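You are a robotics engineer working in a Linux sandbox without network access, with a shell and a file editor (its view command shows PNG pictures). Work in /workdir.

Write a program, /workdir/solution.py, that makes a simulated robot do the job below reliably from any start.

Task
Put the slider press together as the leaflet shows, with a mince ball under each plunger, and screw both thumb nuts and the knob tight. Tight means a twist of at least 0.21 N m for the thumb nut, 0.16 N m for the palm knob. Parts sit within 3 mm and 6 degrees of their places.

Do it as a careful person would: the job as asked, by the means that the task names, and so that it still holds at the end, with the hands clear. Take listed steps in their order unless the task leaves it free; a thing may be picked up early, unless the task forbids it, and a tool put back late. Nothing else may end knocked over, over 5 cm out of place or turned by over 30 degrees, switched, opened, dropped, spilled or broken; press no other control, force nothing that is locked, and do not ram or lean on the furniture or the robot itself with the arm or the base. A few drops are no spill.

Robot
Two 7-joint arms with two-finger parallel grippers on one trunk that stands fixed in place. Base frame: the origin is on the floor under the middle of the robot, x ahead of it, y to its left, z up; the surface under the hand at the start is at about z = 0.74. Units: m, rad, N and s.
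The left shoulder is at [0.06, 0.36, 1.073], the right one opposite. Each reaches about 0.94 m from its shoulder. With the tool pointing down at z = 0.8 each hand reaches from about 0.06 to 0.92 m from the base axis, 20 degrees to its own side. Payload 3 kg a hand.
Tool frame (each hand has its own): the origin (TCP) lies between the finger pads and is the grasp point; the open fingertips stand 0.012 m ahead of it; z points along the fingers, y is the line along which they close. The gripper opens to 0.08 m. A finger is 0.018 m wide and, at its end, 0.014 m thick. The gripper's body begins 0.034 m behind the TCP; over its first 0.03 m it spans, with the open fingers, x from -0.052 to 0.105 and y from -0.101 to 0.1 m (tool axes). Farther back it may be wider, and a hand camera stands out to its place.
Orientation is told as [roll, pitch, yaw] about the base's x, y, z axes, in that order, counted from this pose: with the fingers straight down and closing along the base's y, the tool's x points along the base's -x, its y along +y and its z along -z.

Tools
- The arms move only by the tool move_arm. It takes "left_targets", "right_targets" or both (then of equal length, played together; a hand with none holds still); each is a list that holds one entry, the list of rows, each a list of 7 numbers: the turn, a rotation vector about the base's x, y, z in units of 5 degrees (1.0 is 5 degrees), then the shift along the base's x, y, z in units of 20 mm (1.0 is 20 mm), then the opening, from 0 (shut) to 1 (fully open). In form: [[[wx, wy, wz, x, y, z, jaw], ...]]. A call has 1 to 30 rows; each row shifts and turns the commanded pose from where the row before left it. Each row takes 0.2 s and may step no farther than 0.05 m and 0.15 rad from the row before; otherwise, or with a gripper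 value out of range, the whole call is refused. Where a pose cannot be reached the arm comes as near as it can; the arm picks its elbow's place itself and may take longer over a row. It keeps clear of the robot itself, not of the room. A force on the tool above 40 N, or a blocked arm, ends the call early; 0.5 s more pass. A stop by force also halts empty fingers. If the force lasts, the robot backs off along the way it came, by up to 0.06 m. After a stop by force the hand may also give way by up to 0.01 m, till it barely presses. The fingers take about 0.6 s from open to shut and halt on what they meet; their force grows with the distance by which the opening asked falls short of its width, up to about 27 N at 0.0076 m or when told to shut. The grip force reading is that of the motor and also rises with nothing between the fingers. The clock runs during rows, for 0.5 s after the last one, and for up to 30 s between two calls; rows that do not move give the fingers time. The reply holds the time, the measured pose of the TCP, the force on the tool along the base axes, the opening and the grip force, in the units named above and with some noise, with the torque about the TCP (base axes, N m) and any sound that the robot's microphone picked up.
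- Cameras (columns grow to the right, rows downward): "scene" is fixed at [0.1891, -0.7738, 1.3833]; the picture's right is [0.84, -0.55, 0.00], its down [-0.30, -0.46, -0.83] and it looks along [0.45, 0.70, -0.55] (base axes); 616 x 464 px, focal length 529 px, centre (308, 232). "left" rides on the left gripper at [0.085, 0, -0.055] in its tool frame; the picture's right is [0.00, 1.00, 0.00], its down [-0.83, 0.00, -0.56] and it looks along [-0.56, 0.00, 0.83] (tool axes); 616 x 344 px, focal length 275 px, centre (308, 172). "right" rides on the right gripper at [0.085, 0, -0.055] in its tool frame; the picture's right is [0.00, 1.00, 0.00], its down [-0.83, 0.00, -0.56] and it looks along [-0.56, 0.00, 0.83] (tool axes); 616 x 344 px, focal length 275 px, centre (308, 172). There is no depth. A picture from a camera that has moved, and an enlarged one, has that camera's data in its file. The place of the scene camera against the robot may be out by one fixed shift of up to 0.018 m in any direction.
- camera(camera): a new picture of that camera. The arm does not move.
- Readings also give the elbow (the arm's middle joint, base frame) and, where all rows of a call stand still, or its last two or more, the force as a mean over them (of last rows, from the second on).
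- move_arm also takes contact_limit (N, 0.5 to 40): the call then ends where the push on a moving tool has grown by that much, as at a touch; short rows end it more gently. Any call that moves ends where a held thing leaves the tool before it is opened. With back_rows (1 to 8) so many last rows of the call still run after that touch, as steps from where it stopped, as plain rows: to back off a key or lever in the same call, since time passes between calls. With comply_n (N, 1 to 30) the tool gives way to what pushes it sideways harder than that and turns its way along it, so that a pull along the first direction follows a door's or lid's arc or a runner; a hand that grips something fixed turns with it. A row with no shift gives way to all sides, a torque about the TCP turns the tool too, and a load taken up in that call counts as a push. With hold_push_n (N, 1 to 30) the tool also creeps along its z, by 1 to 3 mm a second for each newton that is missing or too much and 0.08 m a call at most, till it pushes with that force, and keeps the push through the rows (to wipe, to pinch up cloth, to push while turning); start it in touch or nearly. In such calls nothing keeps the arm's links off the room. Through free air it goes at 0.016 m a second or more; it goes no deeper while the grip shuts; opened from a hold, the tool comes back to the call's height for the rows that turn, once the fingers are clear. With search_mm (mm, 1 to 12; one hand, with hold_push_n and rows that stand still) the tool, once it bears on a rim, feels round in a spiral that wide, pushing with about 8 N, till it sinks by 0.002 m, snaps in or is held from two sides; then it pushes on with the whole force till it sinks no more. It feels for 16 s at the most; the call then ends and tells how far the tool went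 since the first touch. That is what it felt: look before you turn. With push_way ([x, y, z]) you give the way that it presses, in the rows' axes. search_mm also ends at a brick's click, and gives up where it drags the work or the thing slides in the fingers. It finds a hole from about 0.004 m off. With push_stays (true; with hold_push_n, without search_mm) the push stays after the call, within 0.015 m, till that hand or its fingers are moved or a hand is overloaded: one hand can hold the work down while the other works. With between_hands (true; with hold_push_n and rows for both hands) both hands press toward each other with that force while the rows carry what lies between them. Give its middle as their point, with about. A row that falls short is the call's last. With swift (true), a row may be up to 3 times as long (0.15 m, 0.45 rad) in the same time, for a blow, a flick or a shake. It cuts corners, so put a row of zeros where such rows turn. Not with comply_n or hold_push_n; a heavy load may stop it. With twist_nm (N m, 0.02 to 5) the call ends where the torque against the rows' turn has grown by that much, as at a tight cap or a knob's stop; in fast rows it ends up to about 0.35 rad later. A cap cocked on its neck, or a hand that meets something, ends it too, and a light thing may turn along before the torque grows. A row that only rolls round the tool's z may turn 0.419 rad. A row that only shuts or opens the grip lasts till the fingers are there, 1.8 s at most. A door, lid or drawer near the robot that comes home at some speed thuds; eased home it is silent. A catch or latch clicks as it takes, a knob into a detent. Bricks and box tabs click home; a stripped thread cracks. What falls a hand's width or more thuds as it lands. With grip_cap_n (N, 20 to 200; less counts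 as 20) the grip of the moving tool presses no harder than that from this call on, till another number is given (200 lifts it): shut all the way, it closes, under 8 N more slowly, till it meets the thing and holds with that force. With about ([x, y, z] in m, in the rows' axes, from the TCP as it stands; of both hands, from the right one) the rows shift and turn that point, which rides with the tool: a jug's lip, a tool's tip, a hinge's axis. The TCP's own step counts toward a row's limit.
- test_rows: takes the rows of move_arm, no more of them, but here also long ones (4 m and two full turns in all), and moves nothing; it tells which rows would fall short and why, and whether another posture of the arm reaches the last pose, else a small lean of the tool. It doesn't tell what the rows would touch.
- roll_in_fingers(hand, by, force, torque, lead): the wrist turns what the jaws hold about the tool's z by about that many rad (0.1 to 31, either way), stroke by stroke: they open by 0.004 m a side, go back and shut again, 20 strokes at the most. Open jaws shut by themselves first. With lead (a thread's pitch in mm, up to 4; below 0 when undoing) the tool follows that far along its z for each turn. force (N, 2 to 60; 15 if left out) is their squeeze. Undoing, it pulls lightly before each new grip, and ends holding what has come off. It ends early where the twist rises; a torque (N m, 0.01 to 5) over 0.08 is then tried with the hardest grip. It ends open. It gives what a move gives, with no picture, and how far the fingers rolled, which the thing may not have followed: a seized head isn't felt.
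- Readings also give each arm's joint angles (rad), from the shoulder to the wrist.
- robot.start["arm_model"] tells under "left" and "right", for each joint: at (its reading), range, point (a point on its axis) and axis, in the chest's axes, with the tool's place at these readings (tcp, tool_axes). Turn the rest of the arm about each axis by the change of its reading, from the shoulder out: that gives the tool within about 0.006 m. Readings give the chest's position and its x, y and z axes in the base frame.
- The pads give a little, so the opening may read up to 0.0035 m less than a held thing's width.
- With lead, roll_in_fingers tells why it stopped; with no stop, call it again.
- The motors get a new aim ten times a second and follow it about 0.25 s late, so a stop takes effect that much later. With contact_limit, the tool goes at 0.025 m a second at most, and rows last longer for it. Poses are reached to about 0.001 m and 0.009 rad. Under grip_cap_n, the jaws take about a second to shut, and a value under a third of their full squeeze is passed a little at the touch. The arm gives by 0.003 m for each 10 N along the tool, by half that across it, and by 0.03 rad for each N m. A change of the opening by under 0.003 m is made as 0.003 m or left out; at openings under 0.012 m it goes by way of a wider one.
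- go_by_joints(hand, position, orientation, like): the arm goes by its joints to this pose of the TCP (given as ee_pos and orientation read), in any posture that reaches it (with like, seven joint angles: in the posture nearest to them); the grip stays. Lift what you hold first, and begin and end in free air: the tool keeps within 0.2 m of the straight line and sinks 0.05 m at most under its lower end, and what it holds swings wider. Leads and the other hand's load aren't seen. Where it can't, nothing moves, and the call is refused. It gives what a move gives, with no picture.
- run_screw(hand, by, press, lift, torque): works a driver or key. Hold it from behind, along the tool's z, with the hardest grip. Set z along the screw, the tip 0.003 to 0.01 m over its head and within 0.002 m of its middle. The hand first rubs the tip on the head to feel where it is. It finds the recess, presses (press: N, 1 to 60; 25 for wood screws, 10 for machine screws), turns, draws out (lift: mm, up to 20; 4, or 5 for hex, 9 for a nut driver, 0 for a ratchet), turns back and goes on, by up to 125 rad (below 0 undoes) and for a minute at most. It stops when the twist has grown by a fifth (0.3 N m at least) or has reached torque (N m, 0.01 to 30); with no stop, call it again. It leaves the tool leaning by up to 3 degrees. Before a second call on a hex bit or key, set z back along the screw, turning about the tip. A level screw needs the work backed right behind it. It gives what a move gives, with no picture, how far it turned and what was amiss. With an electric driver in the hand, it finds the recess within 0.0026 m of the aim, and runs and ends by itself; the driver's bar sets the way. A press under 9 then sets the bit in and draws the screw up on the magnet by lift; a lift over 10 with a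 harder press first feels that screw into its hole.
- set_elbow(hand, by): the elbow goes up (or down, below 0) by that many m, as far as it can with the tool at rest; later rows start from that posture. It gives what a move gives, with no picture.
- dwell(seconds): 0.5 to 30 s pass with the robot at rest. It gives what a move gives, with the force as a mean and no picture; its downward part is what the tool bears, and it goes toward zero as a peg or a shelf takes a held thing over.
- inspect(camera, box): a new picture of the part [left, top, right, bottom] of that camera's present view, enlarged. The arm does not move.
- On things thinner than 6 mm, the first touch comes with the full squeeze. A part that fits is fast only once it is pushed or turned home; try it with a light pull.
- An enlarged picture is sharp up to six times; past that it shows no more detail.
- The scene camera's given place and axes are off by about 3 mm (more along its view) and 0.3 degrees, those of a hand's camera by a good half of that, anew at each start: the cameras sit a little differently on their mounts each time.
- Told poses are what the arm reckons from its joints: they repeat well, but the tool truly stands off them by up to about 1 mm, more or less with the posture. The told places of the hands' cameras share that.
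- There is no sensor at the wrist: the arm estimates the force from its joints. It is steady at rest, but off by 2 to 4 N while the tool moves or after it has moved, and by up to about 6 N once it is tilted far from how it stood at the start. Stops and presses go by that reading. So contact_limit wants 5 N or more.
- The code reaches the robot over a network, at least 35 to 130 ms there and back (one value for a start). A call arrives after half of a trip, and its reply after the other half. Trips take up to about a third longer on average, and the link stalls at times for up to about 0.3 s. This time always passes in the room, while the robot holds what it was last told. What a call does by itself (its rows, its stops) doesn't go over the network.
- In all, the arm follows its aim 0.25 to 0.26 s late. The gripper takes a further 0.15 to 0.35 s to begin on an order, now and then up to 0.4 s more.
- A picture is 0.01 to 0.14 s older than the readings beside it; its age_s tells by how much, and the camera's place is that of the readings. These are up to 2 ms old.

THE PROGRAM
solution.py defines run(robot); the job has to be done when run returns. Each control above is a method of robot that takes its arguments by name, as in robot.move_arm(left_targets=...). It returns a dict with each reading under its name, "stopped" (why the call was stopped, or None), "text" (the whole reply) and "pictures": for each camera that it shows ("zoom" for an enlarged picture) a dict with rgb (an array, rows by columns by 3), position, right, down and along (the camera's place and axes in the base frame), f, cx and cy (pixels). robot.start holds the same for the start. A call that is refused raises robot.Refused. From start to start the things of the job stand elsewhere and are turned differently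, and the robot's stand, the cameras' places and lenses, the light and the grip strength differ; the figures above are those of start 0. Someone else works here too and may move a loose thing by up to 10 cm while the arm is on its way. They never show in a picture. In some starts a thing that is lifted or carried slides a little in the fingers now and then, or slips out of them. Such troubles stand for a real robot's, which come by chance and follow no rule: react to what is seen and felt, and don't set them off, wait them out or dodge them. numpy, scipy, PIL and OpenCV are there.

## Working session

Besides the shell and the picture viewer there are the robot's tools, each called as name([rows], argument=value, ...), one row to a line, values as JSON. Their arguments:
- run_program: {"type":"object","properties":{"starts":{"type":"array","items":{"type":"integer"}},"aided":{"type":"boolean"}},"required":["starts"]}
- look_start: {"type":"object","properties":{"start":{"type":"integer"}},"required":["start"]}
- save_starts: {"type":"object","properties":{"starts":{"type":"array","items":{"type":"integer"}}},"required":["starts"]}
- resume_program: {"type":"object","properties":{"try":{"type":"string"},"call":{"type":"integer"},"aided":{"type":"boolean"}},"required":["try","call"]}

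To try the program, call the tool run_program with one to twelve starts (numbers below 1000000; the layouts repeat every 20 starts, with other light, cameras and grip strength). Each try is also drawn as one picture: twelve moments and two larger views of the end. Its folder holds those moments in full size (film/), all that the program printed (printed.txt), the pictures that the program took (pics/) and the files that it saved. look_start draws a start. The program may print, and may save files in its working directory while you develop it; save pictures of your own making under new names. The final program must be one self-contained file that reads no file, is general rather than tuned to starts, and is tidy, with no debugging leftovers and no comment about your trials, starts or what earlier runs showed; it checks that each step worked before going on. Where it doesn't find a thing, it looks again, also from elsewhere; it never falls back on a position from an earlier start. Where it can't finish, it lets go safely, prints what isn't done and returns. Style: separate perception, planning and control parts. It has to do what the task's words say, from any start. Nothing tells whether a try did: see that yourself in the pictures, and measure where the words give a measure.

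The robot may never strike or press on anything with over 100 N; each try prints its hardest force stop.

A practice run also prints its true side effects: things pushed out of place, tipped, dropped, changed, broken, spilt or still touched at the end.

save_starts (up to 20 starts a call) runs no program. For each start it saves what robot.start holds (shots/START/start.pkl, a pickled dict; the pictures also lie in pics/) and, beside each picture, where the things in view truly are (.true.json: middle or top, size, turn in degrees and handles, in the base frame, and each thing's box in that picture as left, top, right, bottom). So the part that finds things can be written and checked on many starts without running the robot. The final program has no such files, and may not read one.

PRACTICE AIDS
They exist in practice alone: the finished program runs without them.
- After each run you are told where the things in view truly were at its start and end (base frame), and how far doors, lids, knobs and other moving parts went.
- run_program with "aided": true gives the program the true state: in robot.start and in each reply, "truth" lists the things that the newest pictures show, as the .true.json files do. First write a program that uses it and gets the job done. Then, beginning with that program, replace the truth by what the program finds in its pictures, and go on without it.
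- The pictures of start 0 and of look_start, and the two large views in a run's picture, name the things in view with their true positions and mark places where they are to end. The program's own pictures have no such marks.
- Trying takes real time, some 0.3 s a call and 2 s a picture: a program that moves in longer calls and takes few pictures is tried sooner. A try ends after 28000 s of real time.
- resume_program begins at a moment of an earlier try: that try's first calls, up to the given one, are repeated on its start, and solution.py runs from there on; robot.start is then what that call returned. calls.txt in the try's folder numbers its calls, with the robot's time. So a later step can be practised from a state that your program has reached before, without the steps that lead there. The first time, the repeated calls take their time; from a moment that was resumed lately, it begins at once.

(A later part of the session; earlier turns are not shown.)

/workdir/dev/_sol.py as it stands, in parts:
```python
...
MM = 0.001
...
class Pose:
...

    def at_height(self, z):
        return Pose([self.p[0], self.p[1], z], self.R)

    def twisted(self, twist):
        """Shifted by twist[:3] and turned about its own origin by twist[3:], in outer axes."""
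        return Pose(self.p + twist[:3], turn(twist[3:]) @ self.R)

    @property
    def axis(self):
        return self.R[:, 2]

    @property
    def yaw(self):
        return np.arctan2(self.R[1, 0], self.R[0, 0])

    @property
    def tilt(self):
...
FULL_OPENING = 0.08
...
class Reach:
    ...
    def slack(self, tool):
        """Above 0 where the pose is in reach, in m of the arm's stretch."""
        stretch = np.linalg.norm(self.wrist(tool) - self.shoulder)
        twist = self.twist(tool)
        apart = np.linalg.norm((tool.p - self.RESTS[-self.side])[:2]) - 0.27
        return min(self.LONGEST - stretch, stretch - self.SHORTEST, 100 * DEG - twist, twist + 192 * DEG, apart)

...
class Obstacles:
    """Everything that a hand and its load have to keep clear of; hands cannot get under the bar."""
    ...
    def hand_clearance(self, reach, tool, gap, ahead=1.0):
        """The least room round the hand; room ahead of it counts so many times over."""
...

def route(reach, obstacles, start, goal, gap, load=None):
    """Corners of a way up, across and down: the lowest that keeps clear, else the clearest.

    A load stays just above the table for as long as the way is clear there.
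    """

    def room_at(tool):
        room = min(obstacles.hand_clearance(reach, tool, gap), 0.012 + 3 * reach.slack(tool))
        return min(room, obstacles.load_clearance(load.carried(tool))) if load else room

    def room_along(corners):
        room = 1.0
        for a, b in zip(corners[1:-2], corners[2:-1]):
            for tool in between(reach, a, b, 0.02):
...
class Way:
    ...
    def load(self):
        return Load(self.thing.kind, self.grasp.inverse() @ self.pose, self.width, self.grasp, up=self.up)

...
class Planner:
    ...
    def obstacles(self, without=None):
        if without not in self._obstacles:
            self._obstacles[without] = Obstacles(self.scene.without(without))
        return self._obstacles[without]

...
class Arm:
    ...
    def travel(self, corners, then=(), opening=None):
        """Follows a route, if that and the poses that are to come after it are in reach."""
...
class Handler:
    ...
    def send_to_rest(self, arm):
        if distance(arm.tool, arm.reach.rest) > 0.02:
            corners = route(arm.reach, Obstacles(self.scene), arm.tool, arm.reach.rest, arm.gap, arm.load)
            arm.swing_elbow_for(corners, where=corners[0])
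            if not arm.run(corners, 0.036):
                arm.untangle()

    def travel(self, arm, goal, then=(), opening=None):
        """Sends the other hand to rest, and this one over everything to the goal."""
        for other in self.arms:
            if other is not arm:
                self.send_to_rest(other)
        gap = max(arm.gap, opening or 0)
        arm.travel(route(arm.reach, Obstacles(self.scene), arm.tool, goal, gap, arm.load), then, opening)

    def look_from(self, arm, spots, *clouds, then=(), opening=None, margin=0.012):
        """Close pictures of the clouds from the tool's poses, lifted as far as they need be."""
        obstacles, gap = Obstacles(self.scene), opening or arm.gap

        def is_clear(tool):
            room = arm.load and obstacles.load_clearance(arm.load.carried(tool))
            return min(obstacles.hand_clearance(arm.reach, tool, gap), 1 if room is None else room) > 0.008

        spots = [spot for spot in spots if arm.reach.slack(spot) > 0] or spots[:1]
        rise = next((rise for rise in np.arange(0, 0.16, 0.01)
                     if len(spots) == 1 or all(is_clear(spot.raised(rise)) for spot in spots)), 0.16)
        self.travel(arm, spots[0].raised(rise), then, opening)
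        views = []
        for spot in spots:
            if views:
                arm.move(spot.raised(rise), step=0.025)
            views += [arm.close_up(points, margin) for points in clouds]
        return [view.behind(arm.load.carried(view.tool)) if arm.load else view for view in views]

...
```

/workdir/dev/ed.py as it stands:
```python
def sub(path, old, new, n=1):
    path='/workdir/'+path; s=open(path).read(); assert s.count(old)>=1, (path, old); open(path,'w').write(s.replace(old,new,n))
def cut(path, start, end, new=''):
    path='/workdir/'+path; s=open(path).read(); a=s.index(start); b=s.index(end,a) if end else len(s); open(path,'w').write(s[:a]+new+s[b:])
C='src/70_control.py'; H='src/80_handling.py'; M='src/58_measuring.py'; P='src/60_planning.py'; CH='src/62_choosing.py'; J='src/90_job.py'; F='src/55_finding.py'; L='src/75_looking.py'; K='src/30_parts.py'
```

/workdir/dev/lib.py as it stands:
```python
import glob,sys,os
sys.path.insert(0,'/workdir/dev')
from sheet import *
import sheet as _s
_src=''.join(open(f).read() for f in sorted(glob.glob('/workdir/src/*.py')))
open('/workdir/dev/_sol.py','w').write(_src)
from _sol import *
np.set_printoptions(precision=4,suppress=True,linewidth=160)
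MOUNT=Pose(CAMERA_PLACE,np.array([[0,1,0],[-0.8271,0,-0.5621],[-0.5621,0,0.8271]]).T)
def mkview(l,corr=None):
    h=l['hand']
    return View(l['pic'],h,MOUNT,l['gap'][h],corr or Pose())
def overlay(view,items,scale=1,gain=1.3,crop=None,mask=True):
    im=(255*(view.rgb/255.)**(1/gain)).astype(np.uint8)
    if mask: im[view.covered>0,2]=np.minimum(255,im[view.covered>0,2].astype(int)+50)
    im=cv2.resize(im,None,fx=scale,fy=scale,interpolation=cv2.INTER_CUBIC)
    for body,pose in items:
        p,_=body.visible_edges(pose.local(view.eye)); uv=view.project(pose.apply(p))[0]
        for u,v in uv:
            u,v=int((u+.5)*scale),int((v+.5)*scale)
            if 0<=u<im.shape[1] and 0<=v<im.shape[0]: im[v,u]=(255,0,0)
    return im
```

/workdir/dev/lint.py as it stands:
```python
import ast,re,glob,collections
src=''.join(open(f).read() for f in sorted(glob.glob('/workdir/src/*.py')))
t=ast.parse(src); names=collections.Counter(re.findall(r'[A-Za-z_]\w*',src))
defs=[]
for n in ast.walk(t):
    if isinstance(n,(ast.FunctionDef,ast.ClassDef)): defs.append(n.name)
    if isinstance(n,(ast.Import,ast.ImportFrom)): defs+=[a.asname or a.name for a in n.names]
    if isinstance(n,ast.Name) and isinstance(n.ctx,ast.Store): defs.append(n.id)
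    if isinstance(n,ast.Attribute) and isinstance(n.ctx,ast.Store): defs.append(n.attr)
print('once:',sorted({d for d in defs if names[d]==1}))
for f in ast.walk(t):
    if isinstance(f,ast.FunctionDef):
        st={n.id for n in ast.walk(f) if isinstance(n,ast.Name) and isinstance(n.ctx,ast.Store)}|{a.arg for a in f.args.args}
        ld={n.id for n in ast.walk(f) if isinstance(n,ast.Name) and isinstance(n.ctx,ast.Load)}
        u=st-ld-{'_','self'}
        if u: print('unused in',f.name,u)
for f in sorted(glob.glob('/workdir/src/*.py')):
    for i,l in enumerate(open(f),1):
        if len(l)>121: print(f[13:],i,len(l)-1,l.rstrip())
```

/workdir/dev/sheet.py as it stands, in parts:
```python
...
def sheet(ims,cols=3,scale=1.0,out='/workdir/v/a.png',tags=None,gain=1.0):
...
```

View /workdir/v/a.png

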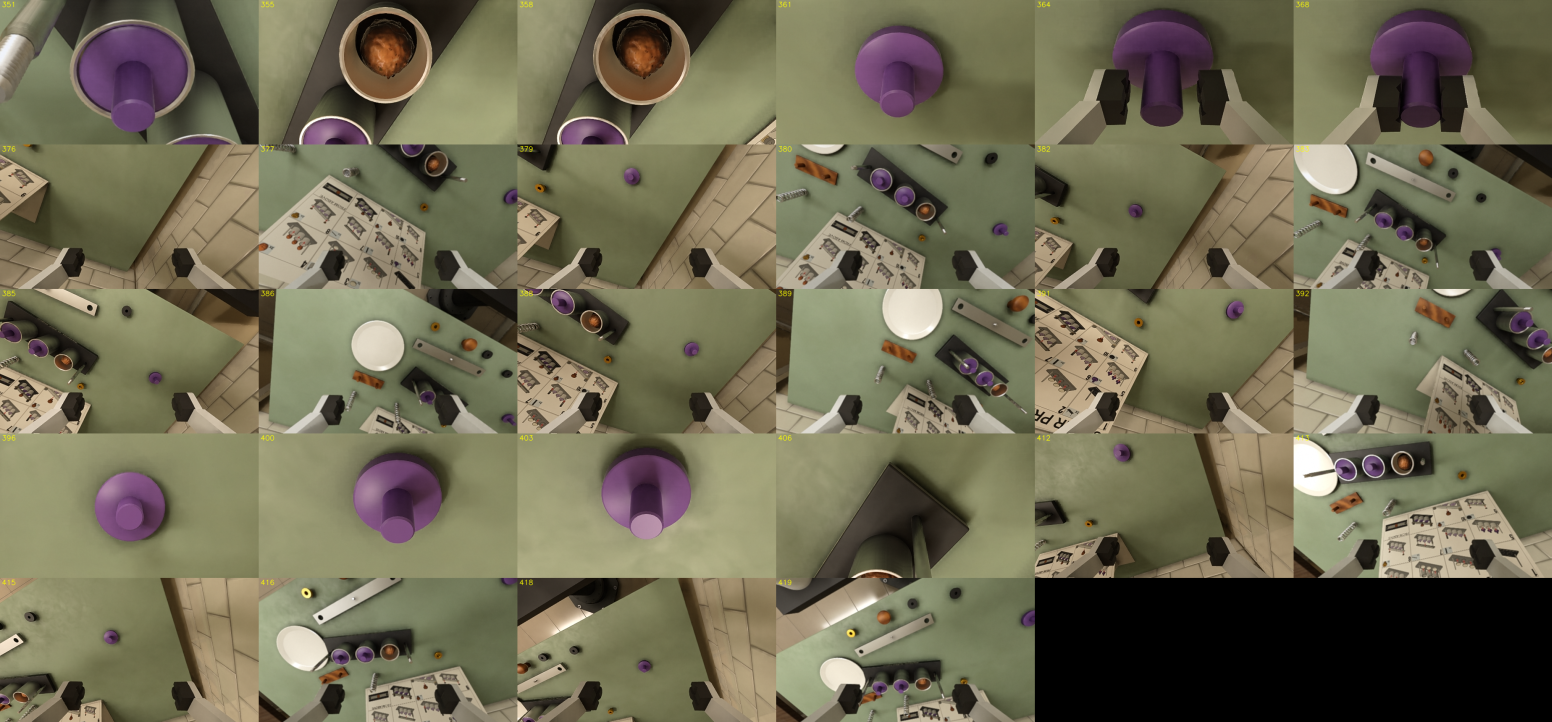

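```bash
cd /workdir/dev; python - <<'E'
from ed import *
sub(P,'''def route(reach, obstacles, start, goal, gap, load=None):
    """Corners of a way up, across and down: the lowest that keeps clear, else the clearest.

    A load stays just above the table for as long as the way is clear there.
    """
''','''def route(reach, obstacles, start, goal, gaps, load=None):
    """Corners of a way up, across and down: the lowest that keeps clear, else the clearest.

    The fingers may have any of the gaps. A load stays just above the table for as long as the way
    is clear there.
    """
''')
sub(P,'''        room = min(obstacles.hand_clearance(reach, tool, gap), 0.012 + 3 * reach.slack(tool))
''','''        room = min(0.012 + 3 * reach.slack(tool), *(obstacles.hand_clearance(reach, tool, gap) for gap in gaps))
''')
sub(C,'''    @property
    def angles(self):''','''    def gaps_to(self, opening=None):
        """The fingers' gap now, and the one that they go to during the next move if that is another."""
        wanted = self.gap if self.load else opening or self.jaw * FULL_OPENING
        return [self.gap] + [wanted] * int(abs(wanted - self.gap) > 2 * MM)

    @property
    def angles(self):''')
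sub(H,'''arm.reach.rest, arm.gap, arm.load)''','''arm.reach.rest, arm.gaps_to(), arm.load)''')
sub(H,'''        gap = max(arm.gap, opening or 0)
        arm.travel(route(arm.reach, Obstacles(self.scene), arm.tool, goal, gap, arm.load), then, opening)
''','''        corners = route(arm.reach, Obstacles(self.scene), arm.tool, goal, arm.gaps_to(opening), arm.load)
        arm.travel(corners, then, opening)
''')
sub(H,'''obstacles, gap = Obstacles(self.scene), opening or arm.gap''','''obstacles, gap = Obstacles(self.scene), arm.gaps_to(opening)[-1]''')
E
python lint.py; grep -n "route(" ../src/*.py *.py | grep -v _sol | cut -c1-120; cd ..; cat > dev/cs.py <<'E'
import sys,re,glob
# compact call list: letters, with the call number and time every so often
d=glob.glob('/workdir/runs/%s_start%s'%tuple(sys.argv[1].split(':')))[0]
L=[l.split() for l in open(d+'/calls.txt')]
s=''.join({'move_arm':'m','camera':'C','inspect':'i','test_rows':'t','roll_in_fingers':'R','go_by_joints':'g'}.get(l[3],'?') for l in L)
print('surveys at',[(m.start()+1,L[m.start()][1]) for m in re.finditer(r'CC(g*mCC){5}',s)])
if len(sys.argv)>2:
    a,b=int(sys.argv[2]),int(sys.argv[3])
    for k in range(a,b,100): print(k,L[k-1][1],s[k-1:min(k+99,b)])
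E
python dev/cs.py 044:113 560 918; for s in 114 115 118 119 120; do python dev/cs.py 044:$s; done
```

```text
once: ['__matmul__']
unused in edges {'eye'}
../src/60_planning.py:220:def route(reach, obstacles, start, goal, gaps, load=None):
../src/80_handling.py:18:            corners = route(arm.reach, Obstacles(self.scene), arm.tool, arm.reach.rest, arm.gap
../src/80_handling.py:28:        corners = route(arm.reach, Obstacles(self.scene), arm.tool, goal, arm.gaps_to(opening),
80_old.py:78:                other.move(*route(other.reach, self.bench.obstacles(), other.tool, rest, other.gap))
80_old.py:80:        arm.move(*route(arm.reach, self.bench.obstacles(without), arm.tool, goal, gap, arm.load), opening=o
clean_044.py:1529:def route(reach, obstacles, start, goal, gap, load=None):
clean_044.py:2320:            corners = route(arm.reach, Obstacles(self.scene), arm.tool, arm.reach.rest, arm.gap, arm.l
clean_044.py:2331:        arm.travel(route(arm.reach, Obstacles(self.scene), arm.tool, goal, gap, arm.load), then, openi
lk1.py:21:    cs=route(r,Obstacles(sc2),t,goal,w.width,w.load)
lk2.py:15:cs=route(r,Obstacles(sc2),t,goal,w.width,w.load)
lk3.py:11:                legs.append((o.hand,'rest',route(o,Obstacles(sc),at[o.hand],o.rest,.05),[])); at[o.hand]=o.res
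lk3.py:12:        legs.append((r.hand,name,route(r,Obstacles(sc),at[r.hand],goal,gap,load),then)); at[r.hand]=goal
p3.py:4:            corners = route(arm.reach, Obstacles(self.scene), arm.tool, arm.reach.rest, arm.gap, arm.load)
p3.py:14:        arm.travel(route(arm.reach, Obstacles(self.scene), arm.tool, goal, gap, arm.load), then, opening)
sol_032.py:1447:def route(reach, obstacles, start, goal, gap, load=None):
sol_032.py:2177:            corners = route(arm.reach, Obstacles(self.scene), arm.tool, arm.reach.rest, arm.gap, arm.loa
sol_032.py:2187:        arm.travel(route(arm.reach, Obstacles(self.scene), arm.tool, goal, gap, arm.load), then, opening
sol_039.py:1464:def route(reach, obstacles, start, goal, gap, load=None):
sol_039.py:2230:            corners = route(arm.reach, Obstacles(self.scene), arm.tool, arm.reach.rest, arm.gap, arm.loa
sol_039.py:2241:        arm.travel(route(arm.reach, Obstacles(self.scene), arm.tool, goal, gap, arm.load), then, opening
sol_040.py:1498:def route(reach, obstacles, start, goal, gap, load=None):
sol_040.py:2273:            corners = route(arm.reach, Obstacles(self.scene), arm.tool, arm.reach.rest, arm.gap, arm.loa
sol_040.py:2284:        arm.travel(route(arm.reach, Obstacles(self.scene), arm.tool, goal, gap, arm.load), then, opening
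t.py:7:cs=route(r,Obstacles(sc),r.rest,w.grasp.at_height(w.grasp.p[2]+.05),w.opening)
surveys at [(2, '2.2'), (700, '1242.7'), (732, '1313.9'), (753, '1340.4'), (772, '1363.5')]
560 678.9 immmimtmimiimmmmmmmmmmimtmimmimmmimtmimiimmmmmmRmRmRmRmRmRmRmRmRmRmRmRmmmmmmmmmmmitmimmimimtmimiimmm
660 981.3 mmmRmRmRmRmRmRmRmRmRmRmRmRmmmmmmmmmmmimmCCmCCmCCmCCmCCmCCmtmitmitmimggmmCCmCCggmCCmCCmCCmCCmmCCmCCmC
760 1344.6 CmCCmCCmCCmmCCmCCmCCmCCmCCmCCmtmitmitmitmitmitmimgggmtmitmitmimtmitmitmimggmtmimmimmmimmRmmmmmmmmmmm
860 1562.4 imtmimmimimtmimiimmmmmmRmRmRmRmRmRmRmRmRmRmRmRmmmmmmmmmmmim
surveys at [(2, '1.9'), (46, '89.0'), (374, '512.5')]
surveys at [(2, '1.4'), (60, '98.8'), (207, '297.2'), (573, '772.2')]
surveys at [(2, '1.4'), (115, '170.0'), (441, '555.1')]
surveys at [(2, '2.6'), (43, '62.4'), (634, '769.6')]
surveys at [(2, '1.6'), (560, '671.7')]
```

View /workdir/runs/044_start113/film.png

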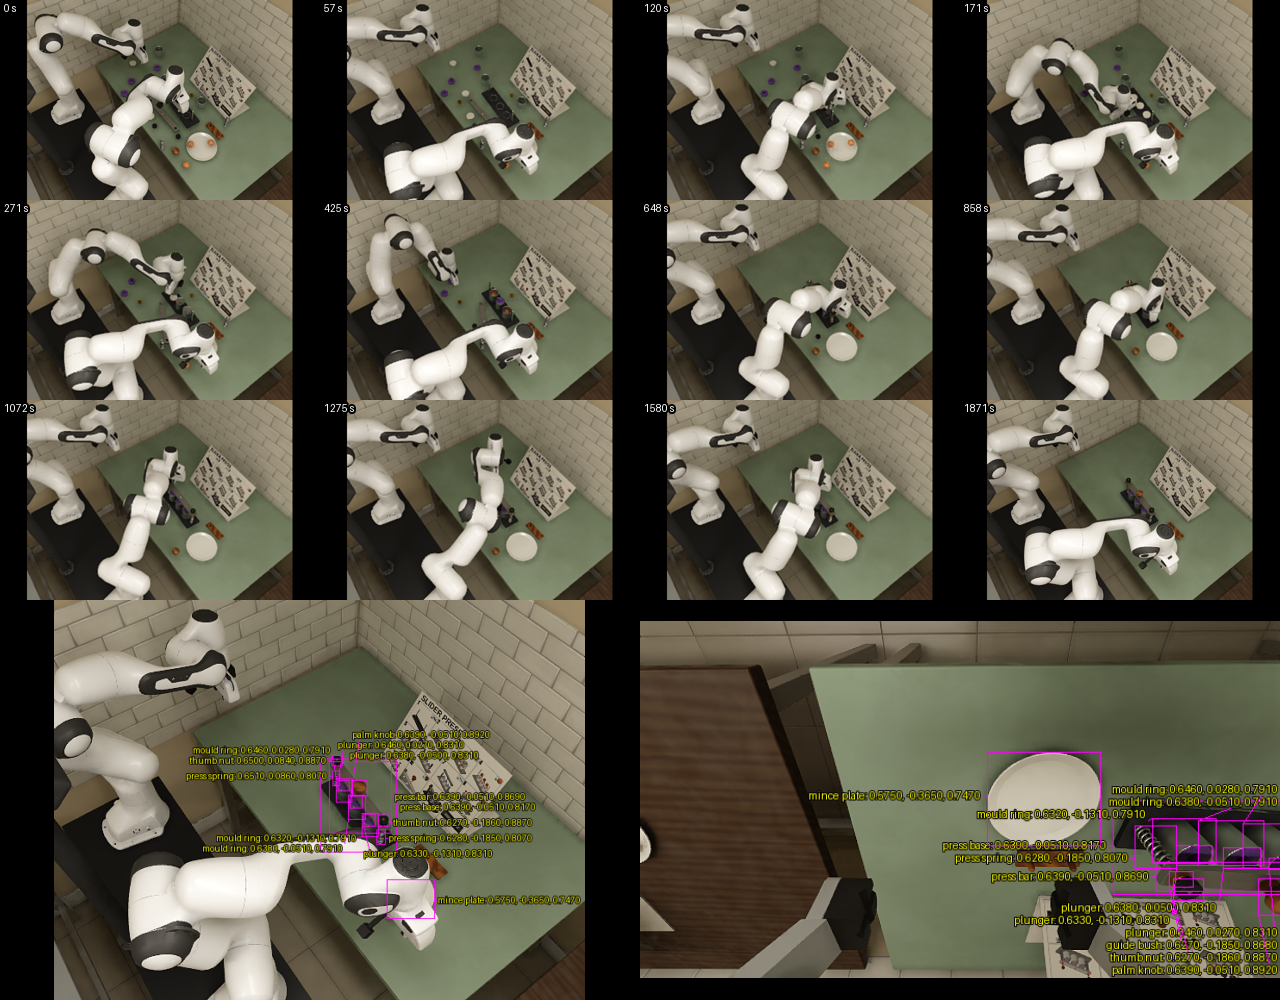

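```bash
cd /workdir/dev; cat > pc.py <<'E'
# pictures by call number:  pc.py RUN:START "[calls range]" cols scale
from lib import *
import json
ims=[];tags=[]
for spec in sys.argv[1].split(','):
    r,s,a,b=spec.split(':'); d=f'/workdir/runs/{r}_start{s}'
    calls=[l.split() for l in open(d+'/calls.txt')]; pc=[(int(c[0]),c[3]) for c in calls if c[3] in('camera','inspect')]
    fs=sorted((int(os.path.basename(f).split('_')[0]),f) for f in glob.glob(d+'/pics/*.png')); fs=[f for n,f in fs if n>0][-len(pc):]
    for (n,k),f in zip(pc,fs):
        if int(a)<=n<=int(b) and (k=='inspect' or len(sys.argv)>4):
            ims.append(cv2.resize(cv2.imread(f)[...,::-1],(616,344))); tags.append(f'{s}:{n}'); print(s,n,json.load(open(f[:-3]+'json'))['position'],end='; ')
sheet(ims,int(sys.argv[2]),float(sys.argv[3]),tags=tags)
E
python pc.py 044:113:652:730,044:113:790:860 7 0.36 | cut -c1-1200; cd ..; python dev/cs.py 044:114 1 60; python dev/cs.py 044:114 340 380;  python dev/cs.py 044:118 410 445
```

```text
113 653 [0.5651, 0.0476, 0.9872]; 113 655 [0.609, -0.0057, 0.9874]; 113 656 [0.6093, -0.0062, 0.9873]; 113 697 [0.6861, -0.0142, 0.9926]; 113 720 [0.6412, 0.1252, 1.0631]; 113 723 [0.6065, -0.0032, 1.0352]; 113 726 [0.7545, 0.0352, 1.0345]; 113 792 [0.6426, 0.1143, 1.0659]; 113 795 [0.6077, -0.0112, 1.0365]; 113 798 [0.7538, 0.0276, 1.0366]; 113 801 [0.5324, -0.2788, 0.9123]; 113 804 [0.3196, -0.277, 0.9123]; 113 807 [0.3735, -0.1853, 0.9121]; 113 815 [0.7382, 0.1763, 0.9948]; 113 818 [0.8, 0.2277, 0.8675]; 113 821 [0.9283, 0.0934, 0.9899]; 113 825 [0.558, 0.137, 1.042]; 113 828 [0.5958, -0.0103, 1.0448]; 113 831 [0.7028, -0.0108, 1.0444]; 113 838 [0.5711, 0.1186, 1.0007]; 113 841 [0.576, 0.1189, 0.9485]; 113 845 [0.5764, 0.1189, 0.9489]; 113 860 [0.5658, 0.1015, 0.9843]; 
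surveys at [(2, '1.9'), (46, '89.0'), (374, '512.5')]
1 1.8 mCCmCCmCCmCCmCCmCCmmimimimimimmimimimimimtmmmCCmCCmCCmCCmCCm
surveys at [(2, '1.9'), (46, '89.0'), (374, '512.5')]
340 469.1 mmitmimitmimmimmmimmtmtmimmmmimgmmCCmCCmC
surveys at [(2, '1.4'), (115, '170.0'), (441, '555.1')]
410 517.0 mimiimmmmmmmitmiimiitmCmmCmmgmmCCmCC
```

View /workdir/v/a.png

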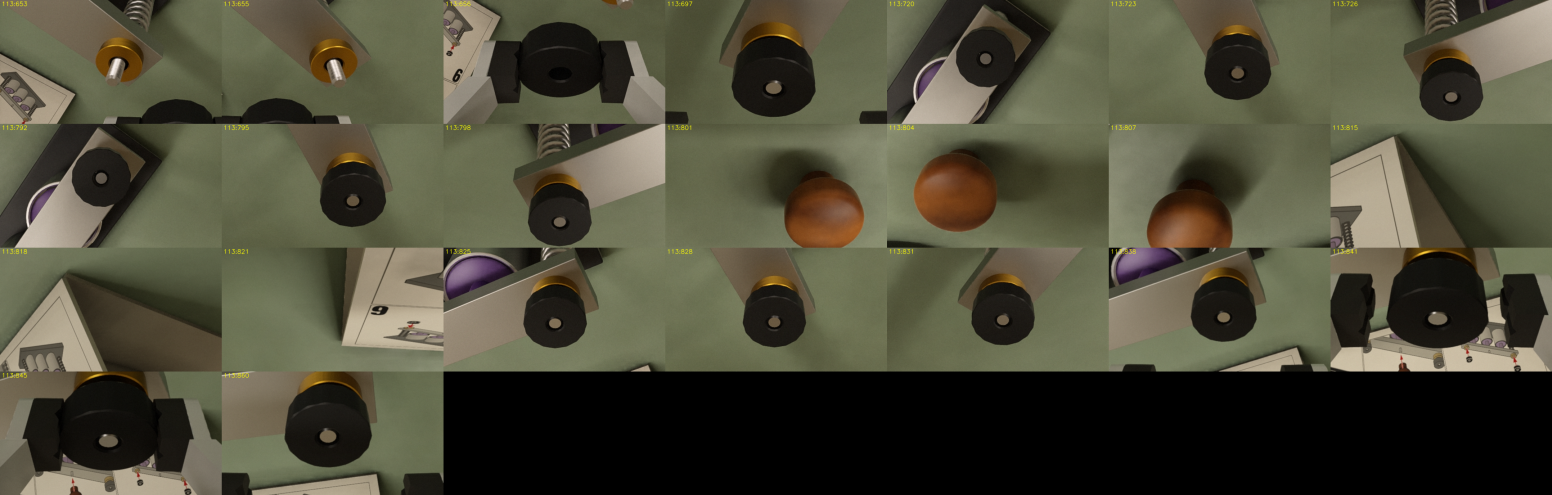

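```bash
cd /workdir; ls; ls src; wc -l src/*.py; diff <(cat src/*.py) dev/clean_044.py
```

```text
dev
pics
runs
shots
solution.py
src
start0
v
10_head.py
20_shapes.py
30_parts.py
40_edges.py
50_survey.py
55_finding.py
58_measuring.py
59_strays.py
60_planning.py
62_choosing.py
70_control.py
75_looking.py
80_handling.py
90_job.py
   102 src/10_head.py
   222 src/20_shapes.py
   132 src/30_parts.py
   239 src/40_edges.py
   137 src/50_survey.py
   173 src/55_finding.py
   191 src/58_measuring.py
   113 src/59_strays.py
   298 src/60_planning.py
   373 src/62_choosing.py
   264 src/70_control.py
    64 src/75_looking.py
   338 src/80_handling.py
    94 src/90_job.py
  2740 total
1529c1529
< def route(reach, obstacles, start, goal, gaps, load=None):
---
> def route(reach, obstacles, start, goal, gap, load=None):
1532,1533c1532
<     The fingers may have any of the gaps. A load stays just above the table for as long as the way
<     is clear there.
---
>     A load stays just above the table for as long as the way is clear there.
1537c1536
<         room = min(0.012 + 3 * reach.slack(tool), *(obstacles.hand_clearance(reach, tool, gap) for gap in gaps))
---
>         room = min(obstacles.hand_clearance(reach, tool, gap), 0.012 + 3 * reach.slack(tool))
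2053,2057d2051
<     def gaps_to(self, opening=None):
<         """The fingers' gap now, and the one that they go to during the next move if that is another."""
<         wanted = self.gap if self.load else opening or self.jaw * FULL_OPENING
<         return [self.gap] + [wanted] * int(abs(wanted - self.gap) > 2 * MM)
< 
2326c2320
<             corners = route(arm.reach, Obstacles(self.scene), arm.tool, arm.reach.rest, arm.gaps_to(), arm.load)
---
>             corners = route(arm.reach, Obstacles(self.scene), arm.tool, arm.reach.rest, arm.gap, arm.load)
2336,2337c2330,2331
<         corners = route(arm.reach, Obstacles(self.scene), arm.tool, goal, arm.gaps_to(opening), arm.load)
<         arm.travel(corners, then, opening)
---
>         gap = max(arm.gap, opening or 0)
>         arm.travel(route(arm.reach, Obstacles(self.scene), arm.tool, goal, gap, arm.load), then, opening)
2341c2335
<         obstacles, gap = Obstacles(self.scene), arm.gaps_to(opening)[-1]
---
>         obstacles, gap = Obstacles(self.scene), opening or arm.gap
```

```bash
cd /workdir; ls -d tries/* | tail -15; cd dev; python cs.py 044:114 30 50; python cs.py 044:118 425 440
```

```text
surveys at [(2, '1.9'), (46, '89.0'), (374, '512.5')]
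30 41.8 mmimimimimimtmmmCCmCC
surveys at [(2, '1.4'), (115, '170.0'), (441, '555.1')]
425 534.5 iimiitmCmmCmmgmmls: cannot access 'tries/*': No such file or directory
```

```bash
cd /workdir; ls runs | tail -14; d=$(ls -d runs/044*114* 2>/dev/null || ls -d runs/044/*114*); echo $d; ls $d; sed -n 36,48p $d/calls.txt; cat $d/printed.txt; cat src/70_control.py
```

```text
043_start110
043_start111
044_start112
044_start113
044_start114
044_start115
044_start116
044_start117
044_start118
044_start119
044_start120
044_start121
044_start122
044_start123
runs/044_start114
calls.txt
film
film.png
pics
printed.txt
solution.py
36 50.8 s inspect
37 53.9 s move_arm
38 54.0 s inspect
39 55.8 s move_arm
40 55.9 s inspect
41 59.5 s move_arm
42 75.7 s test_rows
43 80.8 s move_arm
44 85.8 s move_arm
45 88.9 s move_arm
46 89.0 s camera
47 89.1 s camera
48 90.7 s move_arm
Looking again: the right arm did not get where it was sent.
Looking again: the left arm cannot follow its way.
The press is put together.


# ======================================================================================
# Control: one arm, its fingers and its camera
# ======================================================================================

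class Mishap(Exception):
    """A step went otherwise than planned; the job takes stock and goes on."""


class Link:
    """The robot, with its newest readings."""
    MOST_ROWS = 30

    def __init__(self, robot):
        self.robot, self.readings = robot, robot.start

    def call(self, name, **arguments):
        try:
            reply = getattr(self.robot, name)(**arguments)
        except self.robot.Refused as refusal:
            raise Mishap(f"{name} was refused: {refusal}") from refusal
        if any(f"{hand}_ee_pos" in reply for hand in HANDS):
            self.readings = {**self.readings, **reply}
        return reply

    def play(self, rows_by_hand, **options):
        """Runs equally long lists of rows; returns why they were stopped, or None."""
        for first in range(0, max(map(len, rows_by_hand.values())), self.MOST_ROWS):
            targets = {f"{hand}_targets": [rows[first:first + self.MOST_ROWS]] for hand, rows in rows_by_hand.items()}
            stopped = self.call("move_arm", **targets, **options).get("stopped")
            if stopped:
                return stopped
        return None


class Arm:
    """Poses of the tool are those that its camera tells, since parts are measured by that camera.

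    The joints' reckoning differs from that by an offset that changes slowly with the posture.
    """

    def __init__(self, link, hand):
        start = link.robot.start
        self.link, self.hand, self.reach = link, hand, Reach(hand)
        chest = Pose(start["chest position"], np.transpose(start["chest axes"]))
        self.linkage = Linkage(start["arm_model"][hand], chest)
        self.jaw, self.load = 1.0, None
        self.offset, self.correction, self.calibrated = Pose(), Pose(), False
        self.aim = self.reckoned
        picture = start["pictures"][hand]
        self.mount = self.reckoned.inverse() @ camera_pose(picture)
        if np.linalg.norm(self.mount.p - CAMERA_PLACE) < 5 * MM:
            self.mount.p = CAMERA_PLACE
        self.focal, self.size = picture["f"], np.array(picture["rgb"].shape[1::-1])

    def reading(self, name):
        return self.link.readings[f"{self.hand}_{name}"]

    @property
    def reckoned(self):
        axes = Rotation.from_euler("xyz", self.reading("orientation")).as_matrix()
        return Pose(self.reading("ee_pos"), axes @ TOOL_DOWN)

    @property
    def tool(self):
        return self.reckoned @ self.offset

    @property
    def gap(self):
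        return self.reading("finger_gap")

    def gaps_to(self, opening=None):
        """The fingers' gap now, and the one that they go to during the next move if that is another."""
        wanted = self.gap if self.load else opening or self.jaw * FULL_OPENING
        return [self.gap] + [wanted] * int(abs(wanted - self.gap) > 2 * MM)

    @property
    def angles(self):
        return np.array(self.reading("joint angles"))

    def holds_load(self):
        return abs(self.gap - self.load.gap) < 5 * MM and self.reading("grasp_force") > 1.5

    def poses_through(self, corners, step, pauses=False):
        """The commanded pose, and those that lead on from it through the tool's poses."""
        poses = [self.aim]
        for corner in corners:
            corner = corner @ self.offset.inverse()
            if len(poses) == 1 or distance(poses[-1], corner) > 0.1 * MM:
                pause = poses[-1:] if pauses and len(poses) > 1 else []
                poses += pause + between(self.reach, poses[-1], corner, step)
        return poses

    def rows_through(self, corners, step):
        """move_arm's rows through the tool's poses, and where they end."""
        poses = self.poses_through(corners, step, pauses=True)
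        rows = [[*(rotvec_of(b.R @ a.R.T) / (5 * DEG)).tolist(), *((b.p - a.p) / 0.02).tolist(), self.jaw]
                for a, b in zip(poses, poses[1:])]
        return rows, poses[-1]

    def arrived(self, end, stopped):
        """Notes the commanded pose after a call; tells whether the arm got there."""
        there = not stopped and distance(self.reckoned, end) < 12 * MM
        self.aim = end if there else self.reckoned
        return there

    def run(self, corners, step, **options):
        rows, end = self.rows_through(corners, step)
        return self.arrived(end, self.link.play({self.hand: rows}, **options))

    def move(self, *corners, step=0.036):
        if not self.run(corners, step):
            raise Mishap(f"the {self.hand} arm did not get where it was sent")

    def feel_down(self, z, step=0.005):
        """Lowers the tool slowly to this height or till it touches; returns how far above it is."""
        self.run([(self.aim @ self.offset).raised(z - self.tool.p[2])], step, contact_limit=6)
        return self.tool.p[2] - z

    def line_up(self, pose, drop=0.002, arm_length=0.0, tries=4):
        """Comes onto the upright line through the pose more exactly than one move does.

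        Each try makes up for half of the last one's miss, and goes a little lower to keep the
        joints moving. A miss in yaw counts as the way of a point arm_length out.
        """
        self.move(pose.raised((tries + 2) * drop), pose.raised(tries * drop), step=0.015)
        for _ in range(tries):
            aside, turned = (pose.p - self.tool.p)[:2], wrap(tool_yaw(pose) - tool_yaw(self.tool))
            if np.hypot(np.linalg.norm(aside), arm_length * turned) < 0.5 * MM:
                break
            step = np.array([*aside / 2, -drop, 0, 0, turned / 2 * (arm_length > 0)])
            self.move((self.aim @ self.offset).twisted(step), step=0.015)

    def twist_down(self, z, axis_point):
        """Turns the tool to and fro under a light push that gives way sideways, till it is down at
        this height or sinks no more; returns how far above it is.
        """
        rows = [[0, 0, 1.5 * way, 0, 0, 0, self.jaw] for way in [1] * 3 + [-1] * 6 + [1] * 3]
        for _ in range(4):
            before = self.tool
            self.link.play({self.hand: rows}, hold_push_n=4, comply_n=1, push_way=[0, 0, -1],
                           about=[*(axis_point - before.p)[:2].tolist(), 0])
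            self.aim = self.reckoned
            if self.tool.p[2] < z + 1 * MM or self.tool.p[2] > before.p[2] - 0.3 * MM:
                break
        return self.tool.p[2] - z

    def take_posture(self, angles, pose):
        """Goes by the joints to the pose, as they reckon it, in about this posture; tells whether it could."""
        orientation = Rotation.from_matrix(pose.R @ TOOL_DOWN).as_euler("xyz")
        try:
            self.link.call("go_by_joints", hand=self.hand, position=pose.p.tolist(),
                           orientation=orientation.tolist(), like=list(map(float, angles)))
        except Mishap:
            return False
        self.aim = self.reckoned
        return True

    def swing_elbow_for(self, corners, where=None):
        """Swings the elbow beforehand, here or in that pose, if it would stray on the way through the corners."""
        if self.linkage.room_along(self.angles, self.poses_through(corners, 0.04)) < 0:
            if where:
                self.run([where], 0.036)
            aim = self.aim
            for posture in self.linkage.swing_for(self.angles, self.poses_through(corners, 0.04)):
                if not self.take_posture(posture, aim):
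                    break

    def untangle(self):
        """Takes the hand straight up, and from there to rest in the arm's first posture."""
        self.run([self.tool.at_height(self.reach.rest.p[2])], 0.02)
        if not self.take_posture(self.linkage.zero, self.reach.rest):
            raise Mishap(f"the {self.hand} arm cannot get to rest")

    def travel(self, corners, then=(), opening=None):
        """Follows a route, if that and the poses that are to come after it are in reach."""
        whole = [*corners, *then]
        self.swing_elbow_for(whole, where=corners[0])
        test = self.link.call("test_rows", **{f"{self.hand}_targets": [self.rows_through(whole, 0.15)[0]]})
        in_reach = "every row is in reach" in test["text"]
        if not in_reach or self.linkage.strays(self.angles, self.poses_through(whole, 0.04)):
            self.reach.failed.append(corners[-1])
            raise Mishap(f"the {self.hand} arm cannot follow its way")
        if opening:
            self.want_opening(opening)
        self.move(*corners)

    def want_opening(self, opening):
        """The fingers go to this opening during the next move."""
        self.jaw = min(opening / FULL_OPENING, 1.0)

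    def set_fingers(self, opening, rows=1, **options):
        self.want_opening(opening)
        self.arrived(self.aim, self.link.play({self.hand: [[0.0] * 6 + [self.jaw]] * rows}, **options))

    def shut_fingers(self, gently=False):
        """Grips with the full force, or with the least that the gripper keeps to."""
        self.set_fingers(0.0, rows=4 if gently else 1, grip_cap_n=20 if gently else 200)

    def turn_back(self, over):
        """Takes the open fingers to the point, so that the wrist is free to turn clockwise by half a turn."""
        back = self.reach.side * ((60 if self.reach.side > 0 else -120) * DEG - self.reach.twist(self.tool))
        self.move(Pose(over, tool_axes(tool_yaw(self.tool) + back)), step=0.04)

    def roll(self, over, thread):
        """Screws the part at the point in by half a turn; tells whether it met resistance before that."""
        self.turn_back(over)
        reply = self.link.call("roll_in_fingers", hand=self.hand, by=np.pi, force=15, torque=0.08,
                               lead=thread.pitch / MM)
        self.aim = self.reckoned
        self.want_opening(self.gap)
        if self.gap < 0.02 or np.linalg.norm(self.tool.p - over) > 8 * MM:
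            raise Mishap("the fingers lost what they were turning")
        return bool(reply.get("stopped"))

    def nip_up(self, over, thread):
        """Tells whether the part at the point resists a turn; if so, it is turned on till the fingers slip."""
        opening, stroke = self.gap, {self.hand: [[0, 0, -1, 0, 0, 0, 0]] * 8}
        self.turn_back(over)
        self.set_fingers(0.0, rows=4, grip_cap_n=thread.squeeze)
        if self.gap < 0.02:
            raise Mishap("the fingers lost what they were turning")
        resists = "torque" in str(self.link.play(stroke, twist_nm=0.25))
        if resists:
            self.link.play(stroke)
        self.aim = self.reckoned
        self.set_fingers(opening)
        return resists

    def _view(self, picture):
        view = View(picture, self.hand, self.mount, self.gap, self.correction)
        self.offset = self.reckoned.inverse() @ view.tool
        return view

    def glance(self):
        return self._view(self.link.call("camera", camera=self.hand)["pictures"][self.hand])

    def close_up(self, points, margin=0.006):
        """An enlarged picture that takes in the points."""
        local = (self.tool @ self.mount).local(points)
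        depths = np.maximum(local[:, 2:], 0.02)
        pixels = np.clip(self.size / 2 + self.focal * local[:, :2] / depths, 0, self.size)
        extent = np.ptp(pixels, axis=0) + 2 * self.focal * margin / depths.mean()
        box = self.size * np.clip(np.max(extent / self.size), 1 / 6, 1)
        corner = np.clip((pixels.min(0) + pixels.max(0) - box) / 2, 0, self.size - box)
        if box[0] > 0.9 * self.size[0]:
            return self.glance()
        reply = self.link.call("inspect", camera=self.hand, box=[int(v) for v in (*corner, *(corner + box))])
        return self._view(reply["pictures"]["zoom"])


def move_both(arms, poses):
    """Moves both arms at once, each straight to its pose."""
    for arm, pose in zip(arms, poses):
        arm.swing_elbow_for([pose])
    ways = [arm.rows_through([pose], 0.04) for arm, pose in zip(arms, poses)]
    count = max(len(rows) for rows, _ in ways)
    stopped = arms[0].link.play({arm.hand: rows + [[0.0] * 6 + [arm.jaw]] * (count - len(rows))
                                 for arm, (rows, _) in zip(arms, ways)})
    for arm, (_, end) in zip(arms, ways):
        arm.arrived(end, stopped)
    if stopped:
        raise Mishap(f"the arms were stopped: {stopped}")
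```

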